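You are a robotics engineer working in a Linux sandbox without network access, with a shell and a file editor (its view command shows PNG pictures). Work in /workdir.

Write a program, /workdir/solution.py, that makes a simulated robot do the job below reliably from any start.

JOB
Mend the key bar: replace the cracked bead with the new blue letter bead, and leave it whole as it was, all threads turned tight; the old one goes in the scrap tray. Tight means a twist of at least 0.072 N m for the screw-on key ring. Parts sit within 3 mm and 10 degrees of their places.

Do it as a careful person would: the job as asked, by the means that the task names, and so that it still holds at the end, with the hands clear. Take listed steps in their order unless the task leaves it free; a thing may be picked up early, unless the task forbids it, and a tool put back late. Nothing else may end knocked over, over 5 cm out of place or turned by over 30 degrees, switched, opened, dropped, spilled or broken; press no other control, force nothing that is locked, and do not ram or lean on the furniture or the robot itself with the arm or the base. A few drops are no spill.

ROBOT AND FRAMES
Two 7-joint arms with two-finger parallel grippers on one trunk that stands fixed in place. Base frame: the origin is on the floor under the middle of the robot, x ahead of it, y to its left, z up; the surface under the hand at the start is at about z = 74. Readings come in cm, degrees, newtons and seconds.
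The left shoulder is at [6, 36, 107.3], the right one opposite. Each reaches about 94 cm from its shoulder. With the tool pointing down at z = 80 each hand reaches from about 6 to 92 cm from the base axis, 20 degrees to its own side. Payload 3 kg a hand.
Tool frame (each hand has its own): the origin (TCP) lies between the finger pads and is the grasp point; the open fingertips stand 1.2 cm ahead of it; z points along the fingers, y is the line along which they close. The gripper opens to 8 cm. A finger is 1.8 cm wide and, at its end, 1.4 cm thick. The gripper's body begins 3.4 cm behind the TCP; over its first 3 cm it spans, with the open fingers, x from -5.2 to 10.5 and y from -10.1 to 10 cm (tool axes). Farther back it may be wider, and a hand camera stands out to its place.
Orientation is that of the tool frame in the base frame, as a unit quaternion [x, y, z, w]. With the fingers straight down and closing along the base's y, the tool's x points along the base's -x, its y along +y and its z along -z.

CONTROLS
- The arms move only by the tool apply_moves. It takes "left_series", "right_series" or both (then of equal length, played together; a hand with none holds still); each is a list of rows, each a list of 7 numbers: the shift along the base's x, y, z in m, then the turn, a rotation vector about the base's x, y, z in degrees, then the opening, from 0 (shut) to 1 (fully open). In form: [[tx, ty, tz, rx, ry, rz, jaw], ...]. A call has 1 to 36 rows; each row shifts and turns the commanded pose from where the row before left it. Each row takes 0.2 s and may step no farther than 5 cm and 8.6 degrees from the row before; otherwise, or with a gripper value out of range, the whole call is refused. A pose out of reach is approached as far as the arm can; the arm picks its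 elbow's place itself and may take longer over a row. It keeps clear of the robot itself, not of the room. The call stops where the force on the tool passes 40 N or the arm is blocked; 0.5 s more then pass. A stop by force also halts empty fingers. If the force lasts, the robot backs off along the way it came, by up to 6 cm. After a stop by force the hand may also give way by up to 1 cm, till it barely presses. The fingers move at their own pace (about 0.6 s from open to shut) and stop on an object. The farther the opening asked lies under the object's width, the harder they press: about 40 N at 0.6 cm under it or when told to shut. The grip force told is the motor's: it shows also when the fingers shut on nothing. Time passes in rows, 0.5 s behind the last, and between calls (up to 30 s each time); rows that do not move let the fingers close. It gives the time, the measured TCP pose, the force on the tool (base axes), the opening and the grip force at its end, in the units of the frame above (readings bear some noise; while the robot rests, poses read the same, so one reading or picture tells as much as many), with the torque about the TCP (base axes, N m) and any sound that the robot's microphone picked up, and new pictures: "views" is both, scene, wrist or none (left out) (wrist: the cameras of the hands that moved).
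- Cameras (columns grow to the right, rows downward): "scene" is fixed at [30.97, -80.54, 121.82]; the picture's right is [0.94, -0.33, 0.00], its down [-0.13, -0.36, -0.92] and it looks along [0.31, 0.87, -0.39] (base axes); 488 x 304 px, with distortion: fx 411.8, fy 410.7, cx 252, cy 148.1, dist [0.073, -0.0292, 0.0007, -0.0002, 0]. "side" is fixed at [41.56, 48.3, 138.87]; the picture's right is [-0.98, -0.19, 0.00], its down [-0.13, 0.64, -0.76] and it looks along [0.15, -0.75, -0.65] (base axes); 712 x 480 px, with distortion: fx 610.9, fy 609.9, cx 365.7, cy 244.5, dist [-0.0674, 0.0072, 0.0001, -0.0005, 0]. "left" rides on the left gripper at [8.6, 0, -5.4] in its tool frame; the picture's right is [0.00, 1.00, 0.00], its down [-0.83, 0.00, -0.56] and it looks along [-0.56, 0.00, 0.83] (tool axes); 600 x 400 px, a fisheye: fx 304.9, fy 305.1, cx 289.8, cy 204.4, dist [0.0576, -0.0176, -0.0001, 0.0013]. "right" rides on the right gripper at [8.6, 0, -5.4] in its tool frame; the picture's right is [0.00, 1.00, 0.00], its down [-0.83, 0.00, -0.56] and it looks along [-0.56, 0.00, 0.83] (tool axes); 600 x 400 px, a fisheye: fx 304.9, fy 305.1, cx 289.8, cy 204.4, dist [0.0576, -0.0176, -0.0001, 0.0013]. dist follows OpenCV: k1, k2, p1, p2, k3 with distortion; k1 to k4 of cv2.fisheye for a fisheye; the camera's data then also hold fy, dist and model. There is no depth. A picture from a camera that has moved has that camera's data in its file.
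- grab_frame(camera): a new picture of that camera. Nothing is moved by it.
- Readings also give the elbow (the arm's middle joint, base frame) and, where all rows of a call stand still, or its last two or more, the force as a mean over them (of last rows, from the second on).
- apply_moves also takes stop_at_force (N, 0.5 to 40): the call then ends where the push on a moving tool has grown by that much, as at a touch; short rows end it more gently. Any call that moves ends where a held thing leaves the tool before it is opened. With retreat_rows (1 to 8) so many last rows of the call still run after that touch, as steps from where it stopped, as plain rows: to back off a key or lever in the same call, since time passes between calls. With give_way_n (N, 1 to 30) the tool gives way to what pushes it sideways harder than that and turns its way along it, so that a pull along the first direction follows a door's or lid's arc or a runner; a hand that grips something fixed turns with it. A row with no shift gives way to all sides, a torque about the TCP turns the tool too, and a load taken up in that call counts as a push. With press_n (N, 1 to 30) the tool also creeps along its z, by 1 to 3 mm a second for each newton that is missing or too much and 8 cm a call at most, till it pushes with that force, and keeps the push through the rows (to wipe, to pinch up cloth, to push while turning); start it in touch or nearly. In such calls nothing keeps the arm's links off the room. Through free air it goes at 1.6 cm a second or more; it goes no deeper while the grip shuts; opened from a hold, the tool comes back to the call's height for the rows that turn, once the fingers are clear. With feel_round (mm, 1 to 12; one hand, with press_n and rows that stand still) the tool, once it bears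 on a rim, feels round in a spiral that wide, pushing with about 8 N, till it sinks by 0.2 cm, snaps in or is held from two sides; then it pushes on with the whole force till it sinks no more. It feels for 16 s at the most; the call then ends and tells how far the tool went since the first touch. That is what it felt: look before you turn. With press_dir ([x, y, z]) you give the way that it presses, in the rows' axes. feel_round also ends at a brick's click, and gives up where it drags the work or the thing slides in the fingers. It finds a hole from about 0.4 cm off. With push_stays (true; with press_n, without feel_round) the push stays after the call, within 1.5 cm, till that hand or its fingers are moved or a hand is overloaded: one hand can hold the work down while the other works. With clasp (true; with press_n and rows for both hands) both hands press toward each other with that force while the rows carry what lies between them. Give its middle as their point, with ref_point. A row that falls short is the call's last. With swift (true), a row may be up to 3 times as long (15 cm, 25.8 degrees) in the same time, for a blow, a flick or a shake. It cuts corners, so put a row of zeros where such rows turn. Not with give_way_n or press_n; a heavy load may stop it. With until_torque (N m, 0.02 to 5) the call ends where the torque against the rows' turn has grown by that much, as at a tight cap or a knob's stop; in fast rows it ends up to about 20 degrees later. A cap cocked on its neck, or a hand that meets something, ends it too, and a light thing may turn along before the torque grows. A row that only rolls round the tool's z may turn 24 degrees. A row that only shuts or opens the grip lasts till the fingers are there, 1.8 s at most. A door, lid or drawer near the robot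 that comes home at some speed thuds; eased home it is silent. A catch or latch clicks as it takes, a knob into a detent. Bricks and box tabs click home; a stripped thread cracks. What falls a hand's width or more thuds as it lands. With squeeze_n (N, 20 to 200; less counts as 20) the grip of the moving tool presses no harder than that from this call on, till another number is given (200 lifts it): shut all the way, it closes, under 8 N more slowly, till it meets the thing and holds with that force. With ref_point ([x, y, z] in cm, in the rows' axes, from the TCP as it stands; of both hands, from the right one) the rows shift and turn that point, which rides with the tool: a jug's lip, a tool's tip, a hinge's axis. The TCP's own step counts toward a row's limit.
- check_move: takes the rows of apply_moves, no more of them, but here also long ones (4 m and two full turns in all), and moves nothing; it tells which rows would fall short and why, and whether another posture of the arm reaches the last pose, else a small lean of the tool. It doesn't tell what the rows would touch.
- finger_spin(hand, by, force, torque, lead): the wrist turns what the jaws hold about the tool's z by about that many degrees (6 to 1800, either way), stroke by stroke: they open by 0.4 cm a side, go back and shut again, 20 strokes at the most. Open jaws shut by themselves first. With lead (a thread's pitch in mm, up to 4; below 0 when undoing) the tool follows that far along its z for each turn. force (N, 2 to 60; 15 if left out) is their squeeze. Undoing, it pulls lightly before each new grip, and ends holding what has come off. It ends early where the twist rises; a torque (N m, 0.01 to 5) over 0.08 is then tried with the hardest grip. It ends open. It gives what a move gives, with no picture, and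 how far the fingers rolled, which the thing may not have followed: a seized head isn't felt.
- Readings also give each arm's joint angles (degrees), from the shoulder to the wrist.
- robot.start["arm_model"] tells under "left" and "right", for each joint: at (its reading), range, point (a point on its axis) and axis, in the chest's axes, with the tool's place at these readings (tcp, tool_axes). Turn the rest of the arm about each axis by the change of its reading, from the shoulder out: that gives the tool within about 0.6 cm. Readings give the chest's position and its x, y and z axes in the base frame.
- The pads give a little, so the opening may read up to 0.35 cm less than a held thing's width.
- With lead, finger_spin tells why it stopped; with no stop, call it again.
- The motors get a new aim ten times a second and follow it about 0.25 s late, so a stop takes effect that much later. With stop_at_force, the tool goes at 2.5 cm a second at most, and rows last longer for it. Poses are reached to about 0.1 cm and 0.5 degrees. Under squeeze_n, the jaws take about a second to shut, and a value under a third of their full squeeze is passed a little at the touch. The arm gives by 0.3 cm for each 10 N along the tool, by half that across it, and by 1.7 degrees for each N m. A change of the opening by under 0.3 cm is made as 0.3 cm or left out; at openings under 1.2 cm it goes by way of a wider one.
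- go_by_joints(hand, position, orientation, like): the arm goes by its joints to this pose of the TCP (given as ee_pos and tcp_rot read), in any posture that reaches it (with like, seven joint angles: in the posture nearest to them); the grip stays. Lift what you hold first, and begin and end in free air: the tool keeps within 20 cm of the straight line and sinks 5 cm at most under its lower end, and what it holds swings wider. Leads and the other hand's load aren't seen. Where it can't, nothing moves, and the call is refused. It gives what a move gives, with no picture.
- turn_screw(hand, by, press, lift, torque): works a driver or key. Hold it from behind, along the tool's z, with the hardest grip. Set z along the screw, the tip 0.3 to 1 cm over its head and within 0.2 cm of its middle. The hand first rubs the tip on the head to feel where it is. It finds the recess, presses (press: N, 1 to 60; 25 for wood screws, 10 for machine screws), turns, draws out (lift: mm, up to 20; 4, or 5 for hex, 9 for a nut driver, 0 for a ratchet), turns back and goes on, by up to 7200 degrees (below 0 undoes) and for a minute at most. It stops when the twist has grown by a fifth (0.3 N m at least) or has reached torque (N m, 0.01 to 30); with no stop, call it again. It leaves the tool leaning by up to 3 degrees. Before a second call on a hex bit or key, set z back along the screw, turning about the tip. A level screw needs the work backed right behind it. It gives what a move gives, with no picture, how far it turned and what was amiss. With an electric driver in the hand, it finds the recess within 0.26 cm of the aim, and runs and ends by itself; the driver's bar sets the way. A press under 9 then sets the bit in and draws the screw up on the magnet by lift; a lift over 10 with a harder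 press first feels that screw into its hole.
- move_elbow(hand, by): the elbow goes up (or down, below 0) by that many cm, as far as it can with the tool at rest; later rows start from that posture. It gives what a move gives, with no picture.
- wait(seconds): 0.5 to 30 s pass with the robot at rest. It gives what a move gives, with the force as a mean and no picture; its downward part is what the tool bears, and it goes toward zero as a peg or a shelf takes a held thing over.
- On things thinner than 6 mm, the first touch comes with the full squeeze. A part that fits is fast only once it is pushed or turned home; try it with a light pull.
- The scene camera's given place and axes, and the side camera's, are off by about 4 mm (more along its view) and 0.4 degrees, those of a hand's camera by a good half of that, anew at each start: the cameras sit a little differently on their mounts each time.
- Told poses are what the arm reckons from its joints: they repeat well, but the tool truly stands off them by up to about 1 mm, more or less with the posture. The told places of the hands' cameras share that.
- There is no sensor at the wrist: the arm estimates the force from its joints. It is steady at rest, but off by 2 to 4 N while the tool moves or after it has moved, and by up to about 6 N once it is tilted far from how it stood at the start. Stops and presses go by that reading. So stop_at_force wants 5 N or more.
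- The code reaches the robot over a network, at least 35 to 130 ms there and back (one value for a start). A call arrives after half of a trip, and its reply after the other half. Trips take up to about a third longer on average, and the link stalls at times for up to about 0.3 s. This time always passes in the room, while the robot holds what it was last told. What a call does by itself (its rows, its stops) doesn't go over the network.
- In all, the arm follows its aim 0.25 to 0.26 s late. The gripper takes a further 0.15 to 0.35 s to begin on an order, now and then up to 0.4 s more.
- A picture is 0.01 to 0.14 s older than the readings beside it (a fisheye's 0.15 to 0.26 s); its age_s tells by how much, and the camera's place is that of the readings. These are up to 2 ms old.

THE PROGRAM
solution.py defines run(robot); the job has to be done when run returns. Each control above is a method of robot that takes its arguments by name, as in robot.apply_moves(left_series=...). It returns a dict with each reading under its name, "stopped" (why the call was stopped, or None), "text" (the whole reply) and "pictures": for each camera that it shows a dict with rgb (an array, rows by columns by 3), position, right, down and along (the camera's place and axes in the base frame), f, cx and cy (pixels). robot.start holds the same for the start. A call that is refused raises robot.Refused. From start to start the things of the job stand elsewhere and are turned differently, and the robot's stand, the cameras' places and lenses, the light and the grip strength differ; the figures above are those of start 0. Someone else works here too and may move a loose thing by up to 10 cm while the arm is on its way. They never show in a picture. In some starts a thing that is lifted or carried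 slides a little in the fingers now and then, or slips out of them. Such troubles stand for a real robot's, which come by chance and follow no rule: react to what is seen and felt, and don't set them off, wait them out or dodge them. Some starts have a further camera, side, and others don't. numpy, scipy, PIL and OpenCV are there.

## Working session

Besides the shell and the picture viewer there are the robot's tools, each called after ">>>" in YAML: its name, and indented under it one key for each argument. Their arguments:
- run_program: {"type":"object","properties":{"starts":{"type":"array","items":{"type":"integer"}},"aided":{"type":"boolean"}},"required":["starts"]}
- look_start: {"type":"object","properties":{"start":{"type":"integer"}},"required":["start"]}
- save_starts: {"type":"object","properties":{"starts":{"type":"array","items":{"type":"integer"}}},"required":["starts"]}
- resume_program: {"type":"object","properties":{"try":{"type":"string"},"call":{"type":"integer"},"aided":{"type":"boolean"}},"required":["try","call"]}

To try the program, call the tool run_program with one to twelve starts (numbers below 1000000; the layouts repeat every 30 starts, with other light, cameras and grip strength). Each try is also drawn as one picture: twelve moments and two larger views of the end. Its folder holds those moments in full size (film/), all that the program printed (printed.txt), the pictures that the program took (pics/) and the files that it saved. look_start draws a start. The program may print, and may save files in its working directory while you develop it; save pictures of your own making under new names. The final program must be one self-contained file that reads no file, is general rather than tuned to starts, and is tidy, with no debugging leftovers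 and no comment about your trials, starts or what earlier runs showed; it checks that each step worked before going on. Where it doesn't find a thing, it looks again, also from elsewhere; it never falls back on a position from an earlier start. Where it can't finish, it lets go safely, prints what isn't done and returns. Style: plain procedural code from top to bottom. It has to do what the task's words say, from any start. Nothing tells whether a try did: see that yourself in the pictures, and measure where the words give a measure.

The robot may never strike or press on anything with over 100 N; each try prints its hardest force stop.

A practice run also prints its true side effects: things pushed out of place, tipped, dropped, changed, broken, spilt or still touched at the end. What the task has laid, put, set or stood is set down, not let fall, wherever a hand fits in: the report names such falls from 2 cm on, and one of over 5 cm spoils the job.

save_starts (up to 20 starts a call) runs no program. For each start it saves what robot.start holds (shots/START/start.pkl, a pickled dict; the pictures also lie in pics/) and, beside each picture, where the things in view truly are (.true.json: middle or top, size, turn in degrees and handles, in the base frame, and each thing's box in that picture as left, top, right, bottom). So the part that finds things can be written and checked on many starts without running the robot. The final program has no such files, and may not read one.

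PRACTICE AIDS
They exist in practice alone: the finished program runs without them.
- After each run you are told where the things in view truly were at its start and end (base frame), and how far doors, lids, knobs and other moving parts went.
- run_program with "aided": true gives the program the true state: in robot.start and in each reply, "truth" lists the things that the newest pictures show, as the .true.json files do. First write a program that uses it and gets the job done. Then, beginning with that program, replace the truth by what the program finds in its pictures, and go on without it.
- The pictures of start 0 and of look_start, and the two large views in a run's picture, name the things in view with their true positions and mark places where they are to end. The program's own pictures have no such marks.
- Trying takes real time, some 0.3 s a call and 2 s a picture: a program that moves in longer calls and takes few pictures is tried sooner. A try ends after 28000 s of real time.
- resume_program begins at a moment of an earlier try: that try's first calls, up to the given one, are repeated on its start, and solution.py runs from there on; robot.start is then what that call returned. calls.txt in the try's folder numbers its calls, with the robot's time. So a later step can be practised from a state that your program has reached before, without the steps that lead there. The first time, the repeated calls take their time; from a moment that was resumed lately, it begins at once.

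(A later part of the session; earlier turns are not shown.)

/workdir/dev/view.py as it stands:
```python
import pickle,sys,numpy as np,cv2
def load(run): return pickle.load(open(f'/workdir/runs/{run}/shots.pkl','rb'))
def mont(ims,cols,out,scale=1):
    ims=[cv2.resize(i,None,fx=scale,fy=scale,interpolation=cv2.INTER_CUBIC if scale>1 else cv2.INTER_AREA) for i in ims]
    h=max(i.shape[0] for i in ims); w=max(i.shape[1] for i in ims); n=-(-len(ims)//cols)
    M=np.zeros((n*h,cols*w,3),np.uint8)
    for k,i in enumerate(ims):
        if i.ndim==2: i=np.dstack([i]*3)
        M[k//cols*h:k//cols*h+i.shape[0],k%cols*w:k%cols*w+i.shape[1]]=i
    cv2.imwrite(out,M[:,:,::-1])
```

```bash
cd /workdir; ls; wc -l dev/*.py
```

```text
dev
lg.sh
mont.py
pics
runs
shots
solution.py
start0
summ.py
v
   80 dev/a_head.py
  152 dev/b_move.py
  251 dev/c_see.py
    6 dev/cam.py
   19 dev/e1.py
   15 dev/e2.py
   29 dev/e3.py
   23 dev/e4.py
   15 dev/e5.py
   19 dev/e6.py
  133 dev/e7.py
   14 dev/e8.py
   52 dev/lib0.py
   45 dev/lib1.py
   17 dev/off.py
   35 dev/t1.py
   17 dev/t2.py
   27 dev/t3.py
   13 dev/t4.py
   15 dev/t5.py
   10 dev/view.py
   79 dev/vis.py
 1066 total
```

```bash
cd /workdir; cat dev/a_head.py dev/b_move.py
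```

```text
"""Mend the key bar: swap its cracked bead for the new blue one.

Lengths are in cm, angles in degrees, all in the base frame. A part's pose is
(x, y, height of its underside, yaw). A hand's pose is (x, y, z, yaw, lean):
at yaw 0 its camera is on the robot's side, and a positive lean tips the
fingers toward the camera's side, which lifts the camera.
"""
import math
import time

import cv2
import numpy as np
from scipy.optimize import least_squares
from scipy.spatial.transform import Rotation

TABLE = 74.0
BOARD = TABLE + 0.9
TRAY_FLOOR = TABLE + 0.4
TRAY_RIM = TABLE + 2.2
TRAY_HALF = np.array([5.0, 4.0])
ROD_TOP = TABLE + 12.7
THREAD_START = TABLE + 12.35
SEAT = {'blue': TABLE + 8.3, 'red': TABLE + 9.7, 'star': TABLE + 11.1, 'ring': TABLE + 12.0}
OVER_ROD = ROD_TOP + 2.9
OVER_RING = ROD_TOP + 6.0
HIGH = TABLE + 36.0
SURVEY = [(50, 0), (66, 0), (66, -26), (50, -26)]
REST = {'left': (42, 36), 'right': (42, -36)}

# For each kind of part: hue, spread of hue and least saturation with the table taken as grey,
# the turn that leaves it looking the same, its width in the jaws and the TCP's height over its underside.
COLOUR = {'ring': (42, 17, 0.33), 'star': (335, 22, 0.34), 'red': (357, 20, 0.45), 'blue': (208, 20, 0.47)}
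PERIOD = {'ring': 180, 'star': 72, 'red': 90, 'blue': 90}
WIDTH = {'ring': 1.41, 'star': 2.26, 'red': 1.35, 'blue': 1.35}
GRIP_HEIGHT = {'ring': 1.62, 'star': 1.45, 'red': 1.45, 'blue': 1.45}
STAR_OFF_CENTRE = 0.12
CLEAR_OF_RING = 3.7
PITCH = 0.07
TIGHT = 0.11

# Middle of a finger pad as the hand camera sees it with the jaws wide open, in the tool frame.
PAD = np.array([0.333, 4.382, 0.155])

state = {}


def circle(count, radius, first=0.0):
    angles = np.radians(first + np.arange(count) * 360 / count)
    return radius * np.stack([np.cos(angles), np.sin(angles)], axis=1)


def prism(outline, low, high):
    return np.array([[x, y, z] for x, y in outline for z in (low, high)])


def block(xs, ys, zs):
    return np.stack(np.meshgrid(xs, ys, zs), axis=-1).reshape(-1, 3)


# Points whose hull is each part's shape, and the directions in which outlines are compared.
CUBE = np.vstack([block((-1, 1), (-1, 1), (-1, 1)) * (0.7 - 0.12 * (1 - axis)) for axis in np.eye(3)]) + (0, 0, 0.7)
HOOP = np.array([[(1.18 + a) * c, b, 2.58 + (1.18 + a) * s] for c, s in circle(28, 1) for a, b in circle(8, 0.17)])
SHAPE = {'ring': np.vstack([prism(circle(20, 0.72), 0, 1.2), HOOP]),
         'star': prism(circle(5, 1.25, -90), 0, 0.7), 'red': CUBE, 'blue': CUBE}
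COMPASS = circle(24, 1)
FRINGE = 0.8


def heading(yaw):
    return np.array([math.cos(math.radians(yaw)), math.sin(math.radians(yaw))])


def nearest(yaw, period, wanted):
    return yaw + period * round((wanted - yaw) / period)


def apart(a, b):
    return float(np.linalg.norm(np.asarray(a)[:2] - np.asarray(b)[:2]))


# ---------------------------------------------------------------- moving

def reading(name):
    return state['readings'][state['hand'] + '_' + name]


def tcp():
    return np.array(reading('ee_pos'), float)


def aim():
    return state['aim'][state['hand']].copy()


def attitude(yaw, lean):
    return Rotation.from_euler('ZY', [yaw, lean + 180], degrees=True)


def take_aim_from_readings(yaw_near):
    """Notes the measured pose as the commanded one, as the robot does after a stop."""
    turn = Rotation.from_quat(reading('tcp_rot'))
    yaw, lean, _ = (turn * attitude(0, 0).inv()).as_euler('ZYX', degrees=True)
    state['aim'][state['hand']] = np.array([*tcp(), nearest(yaw, 360, yaw_near), lean])
    state['turn'][state['hand']] = turn


def rows_to(goal, gap, step, turn_step):
    """Rows along the straight way from the commanded pose to the goal, with shifts in whole tenths of a mm."""
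    start, before = aim(), state['turn'][state['hand']]
    change = goal - start
    askew = (before * attitude(*start[3:]).inv()).as_rotvec()
    if np.abs(change[[0, 1, 2, 4]]).max() < 0.005 and abs(start[4]) < 0.01 and np.linalg.norm(askew) < 1e-4:
        turn_step = max(turn_step, 22.5)
    turn = np.linalg.norm(change[3:]) + math.degrees(np.linalg.norm(askew))
    count = max(1, math.ceil(np.linalg.norm(change[:3]) / step), math.ceil(turn / turn_step - 1e-6))
    shares = np.arange(count + 1) / count
    shifts = np.diff(np.round(np.outer(shares, change[:3]), 2), axis=0) / 100
    rows = []
    for share, shift in zip(shares[1:], shifts):
        after = Rotation.from_rotvec(askew * (1 - share)) * attitude(*(start + share * change)[3:])
        rows.append([*shift.round(4).tolist(), *(after * before.inv()).as_rotvec(degrees=True).tolist(), gap / 8])
        before = after
    return rows


def move(xy=None, z=None, yaw=None, lean=None, gap=None, step=3.0, guard=None):
    """Moves the hand straight; what is left out stays. Gives the reason for a stop, or None."""
    hand, goal = state['hand'], aim()
    for index, value in ((slice(0, 2), xy), (2, z), (3, yaw), (4, lean)):
        if value is not None:
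            goal[index] = value
    if gap is not None:
        state['gap'][hand] = float(gap)
    rows = rows_to(goal, state['gap'][hand], step, 8.0)
    options = {'stop_at_force': guard} if guard else {}
    start = aim()
    for first in range(0, len(rows), 36):
        reply = state['robot'].apply_moves(**{hand + '_series': rows[first:first + 36]}, **options)
        state['readings'].update(reply)
        if reply['stopped']:
            if 'as far along' in reply['stopped']:
                state['aim'][hand][2] = tcp()[2]
            else:
                take_aim_from_readings((start[3] + goal[3]) / 2)
            return reply['stopped']
    state['aim'][hand], state['turn'][hand] = goal, attitude(*goal[3:])
    return None


def go(**goal):
    """A move through free air, taken up again if it is interrupted."""
    for _ in range(3):
        if not move(**goal):
            return
    raise RuntimeError('the arm is blocked')


def lower(z, step=0.5):
    """Goes down by feel; tells whether the hand got there. A stop without a lasting push is passed over."""
    for _ in range(3):
        if not move(z=z, step=step, guard=7):
            return True
        touched = tcp()[2]
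        if touched < z + 0.08:
            return True
        move(z=max(z, touched - 0.25), step=0.06, guard=7)
        if tcp()[2] > touched - 0.1:
            return False
    return False


def travel(xy, yaw=None, lean=0.0, gap=None):
    """Goes up, then across to a place over everything on the table."""
    if aim()[2] < state['height'] - 0.05:
        go(z=state['height'])
    go(xy=xy, z=state['height'], yaw=yaw, lean=lean, gap=gap)


def settle(xy):
    """Brings the measured TCP onto xy, ending with a downward step like the descent that follows."""
    for _ in range(3):
        error = np.asarray(xy) - tcp()[:2]
        if np.linalg.norm(error) < 0.04:
            return
        z = aim()[2]
        go(xy=aim()[:2] + error, z=z + 0.15)
        go(z=z)


def holds(kind, slack=0.2):
    return -0.2 < reading('finger_gap') - WIDTH[kind] < slack


def shoulder():
    return state['shoulder'][state['hand']]


def bearing(xy):
    return math.degrees(math.atan2(xy[1] - shoulder()[1], xy[0] - shoulder()[0]))


def within_reach(pose):
    """Whether the arm's lengths and its last joint allow this pose."""
    axis = attitude(*pose[3:]).apply([0, 0, 1])
    way = pose[:3] - 20.7 * axis - shoulder()
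    along = way @ axis
    low, high = state['roll_range'][state['hand']]
    return (math.hypot(along, np.linalg.norm(way - along * axis) - 8.8) < 71.8
            and low + 12 < bearing(pose) - pose[3] < high - 12)


def arm_agrees(pose):
    rows = rows_to(pose, state['gap'][state['hand']], 10.0, 30.0)
    return 'fall short' not in state['robot'].check_move(**{state['hand'] + '_series': rows})['text']


def rest():
    if aim()[2] < HIGH - 8:
        go(z=max(aim()[2], state['height']))
        go(xy=aim()[:2] - 12 * heading(bearing(aim())), z=HIGH - 8, lean=0)
    go(xy=REST[state['hand']], z=HIGH, yaw=0, lean=0, step=4.0)


def use(hand):
    """Sends the working hand away and goes on with the other."""
    if hand != state['hand']:
        rest()
        state['hand'] = hand
        if hand not in state['lens']:
            survey(SURVEY[:2])
```

```bash
cd /workdir; cat dev/c_see.py; cat dev/off.py dev/t5.py
```

```text
# ---------------------------------------------------------------- seeing

def distortion(pic, angle):
    return 1 + sum(k * angle ** (2 * n + 2) for n, k in enumerate(pic['dist']))


def axes(pic):
    return np.array([pic['right'], pic['down'], pic['along']])


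def project(pic, points):
    seen = (np.asarray(points, float) - pic['position']) @ axes(pic).T
    radius = np.hypot(seen[..., 0], seen[..., 1]) + 1e-9
    angle = np.arctan2(radius, seen[..., 2])
    scale = angle * distortion(pic, angle) / radius
    return seen[..., :2] * scale[..., None] * (pic['f'], pic['fy']) + (pic['cx'], pic['cy'])


def at_height(pic, pixel, z):
    """The point at height z that this pixel shows."""
    flat = (np.asarray(pixel) - (pic['cx'], pic['cy'])) / (pic['f'], pic['fy'])
    angle = radius = np.linalg.norm(flat) + 1e-9
    for _ in range(6):
        angle = radius / distortion(pic, angle)
    ray = np.array([*(flat * math.sin(angle) / radius), math.cos(angle)]) @ axes(pic)
    return pic['position'] + ray * (z - pic['position'][2]) / min(ray[2], -0.05)


def sample(pic, points, image=None):
    pixels = project(pic, points).astype(np.float32)
    return cv2.remap(pic['image'] if image is None else image, pixels[..., 0], pixels[..., 1], cv2.INTER_LINEAR)


def snapshot():
    time.sleep(0.3)
    return state['robot'].grab_frame(camera=state['hand'])['pictures'][state['hand']]


def develop(pic):
    gain, offset = state['lens'][state['hand']]
    return {**pic, 'position': pic['position'] + offset @ axes(pic),
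            'image': cv2.GaussianBlur((pic['rgb'] * gain).astype(np.float32), (0, 0), 0.6)}


def look():
    return develop(snapshot())


def calibrate(pics):
    """White balance from the table's colour, and the camera's true place from the finger pads."""
    pixels = np.vstack([cv2.blur(pic['rgb'], (5, 5))[10:270:4, 100:500:4].reshape(-1, 3) for pic in pics]) + 1.0
    tint, middle = pixels[:, [0, 2]] / pixels[:, 1:2], np.array([1.03, 1.15])
    for radius in (0.12, 0.08, 0.05, 0.03, 0.03):
        table = (np.linalg.norm(tint - middle, axis=1) < radius) & (pixels[:, 1] > 50)
        middle = np.median(tint[table], axis=0)
    gain = 1 / (np.array([middle[0], 1, middle[1]]) * np.median(pixels[table, 1]))
    pic = pics[-1]
    pads = tcp() + Rotation.from_quat(reading('tcp_rot')).apply([PAD * (1, -1, 1), PAD])
    brightest = cv2.GaussianBlur(np.max([(p['rgb'] * gain).mean(axis=2) for p in pics], axis=0), (0, 0), 0.8)
    seen = []
    for column, row in project(pic, pads).astype(int):
        window = brightest[row - 45:row + 60, column - 45:column + 45]
        dark = window < 0.6 * np.percentile(window, 8) + 0.4 * np.percentile(window, 65)
        dark = cv2.morphologyEx(dark.astype(np.uint8), cv2.MORPH_OPEN, np.ones((5, 5), np.uint8))
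        _, _, sizes, centres = cv2.connectedComponentsWithStats(dark)
        seen.append(centres[1 + np.argmax(sizes[1:, 4])] + (column - 45, row - 45))
    offset = least_squares(lambda o: (project({**pic, 'position': pic['position'] + o @ axes(pic)}, pads) - seen).ravel(),
                           np.zeros(3)).x
    state['lens'][state['hand']] = gain, offset
    note('lens', 1 / gain, offset)  #DEV


def survey(places=SURVEY):
    """Pictures of the whole work place from high up."""
    pics = []
    go(z=max(aim()[2], state['height']))
    for xy in places:
        go(xy=xy, z=HIGH, yaw=0, lean=0, gap=8.0, step=4.0)
        pics.append(snapshot())
    if state['hand'] not in state['lens']:
        calibrate(pics)
    return [develop(pic) for pic in pics]


def hsv(image):
    return cv2.split(cv2.cvtColor(np.maximum(image, 1e-3).astype(np.float32), cv2.COLOR_RGB2HSV))


def coloured(image, kind):
    wanted, spread, least = COLOUR[kind]
    hue, saturation, value = hsv(image)
    off = ((hue - wanted + 180) % 360 - 180) / spread
    return ((saturation * (1 - off ** 2) > least) & (value > 0.06)).astype(np.uint8)


def shape_at(kind, pose):
    c, s = heading(pose[3])
    return SHAPE[kind] @ np.array([[c, s, 0], [-s, c, 0], [0, 0, 1]]) + pose[:3]


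def outline(pic, kind, pose, margin):
    """How far the part's colour reaches in each direction, within a margin (cm) round its expected picture."""
    pixels = project(pic, shape_at(kind, pose))
    if (pixels.min(axis=0) < 2).any() or (pixels.max(axis=0) > np.array(pic['rgb'].shape[1::-1]) - 3).any():
        return None
    margin = 1.5 + margin * pic['f'] / np.linalg.norm(pose[:3] - pic['position'])
    low = np.maximum(pixels.min(axis=0) - margin, 0).astype(int)
    high = (pixels.max(axis=0) + margin).astype(int) + 1
    crop = cv2.resize(pic['image'][low[1]:high[1], low[0]:high[0]], None, fx=3, fy=3, interpolation=cv2.INTER_CUBIC)
    hull = cv2.convexHull(((pixels - low) * 3 + 1).astype(np.int32))
    inside = cv2.fillConvexPoly(np.zeros(crop.shape[:2], np.uint8), hull, 1)
    near = cv2.polylines(inside.copy(), [hull], True, 1, int(6 * margin))
    mask = cv2.morphologyEx(coloured(crop, kind) & near, cv2.MORPH_OPEN, np.ones((4, 4), np.uint8))
    _, labels = cv2.connectedComponents(cv2.dilate(mask, np.ones((9, 9), np.uint8)))
    overlap = np.bincount(labels[(mask & inside) > 0], minlength=1)
    if overlap.max() < 0.12 * inside.sum():
        return None
    points = (np.argwhere((labels == overlap.argmax()) & (mask > 0))[:, ::-1] - 1.5) / 3 + low
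    return (points @ COMPASS.T).max(axis=0) + FRINGE


def fit(pics, kind, guess, free, least_views=1):
    """Fits the free numbers of a part's pose to its outlines. Gives the pose, or None if the part isn't there."""
    pose, free = np.array(guess, float), list(free)
    yaws = np.arange(4) * PERIOD[kind] / 4 if 3 in free else [0]
    for margin in (0.9, 0.25):
        views = [(pic, outline(pic, kind, pose, margin)) for pic in pics]
        views = [view for view in views if view[1] is not None]
        if len(views) < least_views:
            return None

        def misfit(values):
            trial = pose.copy()
            trial[free] = values
            points = shape_at(kind, trial)
            return np.concatenate([(project(pic, points) @ COMPASS.T).max(axis=0) - seen for pic, seen in views])

        best = min((least_squares(misfit, (pose + (0, 0, 0, yaw))[free], loss='soft_l1', f_scale=0.7,
                                  x_scale=np.array([0.1, 0.1, 0.1, 5])[free]) for yaw in yaws), key=lambda r: r.cost)
        pose[free], yaws = best.x, [0]
    pose[3] = nearest(pose[3], PERIOD[kind], guess[3])
    state['misfit'] = np.percentile(np.abs(best.fun), 75), len(views)  #DEV
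    return pose if np.percentile(np.abs(best.fun), 75) < 1.8 else None


def sightings(pics, kind, low, high):
    """Poses of all such parts that two or more pictures show with their undersides between two heights."""
    found, level, middle = [], (low + high) / 2, SHAPE[kind][:, 2].max() / 2
    for pic in pics:
        mask = cv2.morphologyEx(coloured(pic['image'], kind), cv2.MORPH_CLOSE, np.ones((3, 3), np.uint8))
        _, _, sizes, centres = cv2.connectedComponentsWithStats(mask)
        for size, centre in zip(sizes[1:, 4], centres[1:]):
            point = at_height(pic, centre, level + middle)
            area = size * (np.linalg.norm(point - pic['position']) / pic['f']) ** 2
            if size < 8 or not 0.5 < area < 8 or apart(point, pic['position']) > 60 \
                    or any(apart(point, pose) < 1.2 for pose in found):
                continue
            pose = fit(pics, kind, (*point[:2], level, 90), (0, 1, 2, 3), least_views=2)
            if pose is not None and low - 0.6 < pose[2] < high + 0.6 and all(apart(pose, other) > 1 for other in found):
                found.append(pose)
    return found


def hole_direction(pics, pose):
    """None for a cube that stands with its hole upright, else the yaw along which the hole runs."""
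    def darkness(normal, across):
        other = np.cross(normal, across)
        face = pose[:3] + (0, 0, 0.7) + 0.68 * normal
        pic = max(pics, key=lambda p: (p['position'] - face) @ normal / np.linalg.norm(p['position'] - face) ** 2)
        if (pic['position'] - face) @ normal < 0.2 * np.linalg.norm(pic['position'] - face):
            return None
        spots = np.vstack([circle(8, 0.07), circle(8, 0.48)])
        value = sample(pic, (face + spots @ [across, other])[None]).mean(axis=2)[0]
        return 1 - value[:8].mean() / np.median(value[8:])

    up = np.array([0.0, 0.0, 1.0])
    top = darkness(up, np.array([*heading(pose[3]), 0]))
    sides = {yaw: darkness(np.array([*heading(yaw), 0]), up) for yaw in pose[3] + np.arange(4) * 90}
    sides = {yaw: dark for yaw, dark in sides.items() if dark is not None}
    note('hole', top, sides)  #DEV
    if top > 0.15 or not sides:
        return None
    clearest = max(sides, key=lambda yaw: abs(sides[yaw]))
    return clearest if sides[clearest] > 0 else clearest + 90


def plan_view(pics, middle, half, cell, z, test):
    """For a square of cells at height z: the share of the pictures showing a cell in which it passes the test."""
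    steps = np.arange(-half, half + cell / 2, cell)
    xs, ys = np.meshgrid(middle[0] + steps, middle[1] + steps, indexing='ij')
    points = np.dstack([xs, ys, np.full_like(xs, z)])
    passed, shown = np.zeros(xs.shape), np.zeros(xs.shape)
    for pic in pics:
        column, row = np.moveaxis(project(pic, points), -1, 0)
        in_view = (column > 5) & (column < 580) & (row > 3) & (row < 280)
        passed += in_view & test(*hsv(sample(pic, points, cv2.GaussianBlur(pic['image'], (0, 0), 1.0))))
        shown += in_view
    return passed / np.maximum(shown, 1), points[..., :2]


def is_table(hue, saturation, value):
    return (value > 0.3) & ((saturation < 0.055) | ((saturation < 0.25) & (hue > 215) & (hue < 330)))


def is_board(hue, saturation, value):
    return (value > 0.3) & (hue > 35) & (hue < 74) & (saturation > 0.1) & (saturation < 0.6)


def is_paper(hue, saturation, value):
    return (value > 0.7) & (hue > 40) & (hue < 95) & (saturation > 0.07) & (saturation < 0.3)


def is_grey(hue, saturation, value):
    return (value > 0.15) & (hue > 74) & (hue < 135) & (saturation > 0.04) & (saturation < 0.25)


def find_card(pics):
    """The foot of the card behind the bar, as a point and the direction that leads behind it."""
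    share, cells = plan_view(pics, state['rod'] + (14, 0), 24, 0.5, TABLE, is_paper)
    paper = (share > 0.6) & (cells[..., 0] > state['rod'][0] + 7)
    paper = cv2.morphologyEx(paper.astype(np.uint8), cv2.MORPH_OPEN, np.ones((2, 2), np.uint8))
    count, labels, sizes, _ = cv2.connectedComponentsWithStats(cv2.dilate(paper, np.ones((2, 2), np.uint8)))
    if count < 2 or sizes[1:, 4].max() < 600:
        return state['rod'] + (60, 0), heading(0)
    points = cells[labels == 1 + np.argmax(sizes[1:, 4])]
    fronts = {yaw: np.percentile(points @ heading(yaw), 0.5) for yaw in range(-30, 31, 2)}
    yaw = max(fronts, key=lambda y: np.sum(points @ heading(y) < fronts[y] + 1.5))
    return fronts[yaw] * heading(yaw), heading(yaw)


def before_card(xy):
    foot, behind = state['card']
    return (foot - np.asarray(xy)) @ behind


def find_tray(pics, middle, half):
    """The pose of the grey rectangle that has the tray's size, or None."""
    share, cells = plan_view(pics, middle, half, 0.25, TRAY_RIM, is_grey)
    offsets = block(np.arange(-8, 8.1, 0.25), np.arange(-8, 8.1, 0.25), [0])[:, 1::-1]
    best_score, best = 0.55, None
    for yaw in range(0, 180, 5):
        beyond = (np.abs(offsets @ np.array([heading(yaw), heading(yaw + 90)]).T) - TRAY_HALF).max(axis=1)
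        inside, around = beyond < -0.1, (beyond > 0.1) & (beyond < 1.1)
        score = cv2.filter2D(share, -1, (inside / inside.sum() - around / around.sum()).reshape(65, 65),
                             borderType=cv2.BORDER_CONSTANT)
        if score.max() > best_score:
            best_score, best = score.max(), np.array([*cells.reshape(-1, 2)[score.argmax()], TRAY_FLOOR, yaw])
    state['misfit'] = best_score  #DEV
    return best


# offline harness: loads the program's parts
import sys,pickle,numpy as np; sys.path.insert(0,'/workdir/dev')
from view import load,mont
np.set_printoptions(precision=2,suppress=True,linewidth=200)
VERB=[0]
def note(*a):
    if VERB[0]: print('   ',*a)
import glob
for f in sorted(glob.glob('/workdir/dev/[a-e]_*.py')): exec(open(f).read())
def setup(SH,tags=('survey','open')):
    state.update(hand='right',lens={})
    Q=[q for q in SH if q['tag'] in tags]; state['readings']=Q[-1]['r']; calibrate([q['pic'] for q in Q])
    return [develop(q['pic']) for q in Q]
def true(SH,name,cond=lambda t:True):
    for q in SH:
        for t in q['truth']:
            if t['name']==name and 'centre' in t and cond(t): return t
exec(open('/workdir/dev/off.py').read())
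for s in (60,63,66,71,74,76,77,64,69,84):
    SH=load(f'010_start{s}'); P=setup(SH); t0=time.time()
    B=np.array(true(SH,'cracked bead')['centre']); N=true(SH,'letter bead',lambda t:t['centre'][2]<77); T=true(SH,'scrap tray'); L=true(SH,'leaflet')
    R=sightings(P,'ring',86,86); state['rod']=B[:2]
    o=f"{s} ring {[r-[*B[:2],86,90] for r in R]}"
    o+=f" new {[r-[*N['centre'][:2],N['foot_top_z'][0],nearest(N['yaw'],90,r[3])] for r in sightings(P,'blue',74,74.9)]}"
    t=find_tray(P,B[:2]+(0,3),28); o+=f" tray {t if t is None else t-[*T['centre'][:2],74.4,nearest(T['yaw'],180,t[3])]} {state['misfit']:.2f}"
    state['card']=find_card(P); o+=f" card {before_card(L['centre'][:2]):.1f} {math.degrees(math.atan2(*state['card'][1][::-1]))-L['yaw']-90:.0f}"
    print(o,f'{time.time()-t0:.1f}s')
    H=[develop(q['pic']) for q in SH if q['tag'][:5]=='hover']
    for r in sightings(H,'blue',74,74.9):
        print('      hover',r-[*N['centre'][:2],N['foot_top_z'][0],nearest(N['yaw'],90,r[3])],'yaw',N['yaw'],N['tilt'],end=' '); r[2]=N['foot_top_z'][0]; r=fit(H,'blue',r,(0,1,3)); VERB[0]=0
        note=lambda *a:print(round(a[1],2),{round(k):round(float(v),2) for k,v in a[2].items()},end=' ') if a[0]=='hole' else 0
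        print(hole_direction(H,r),state['misfit'])
```

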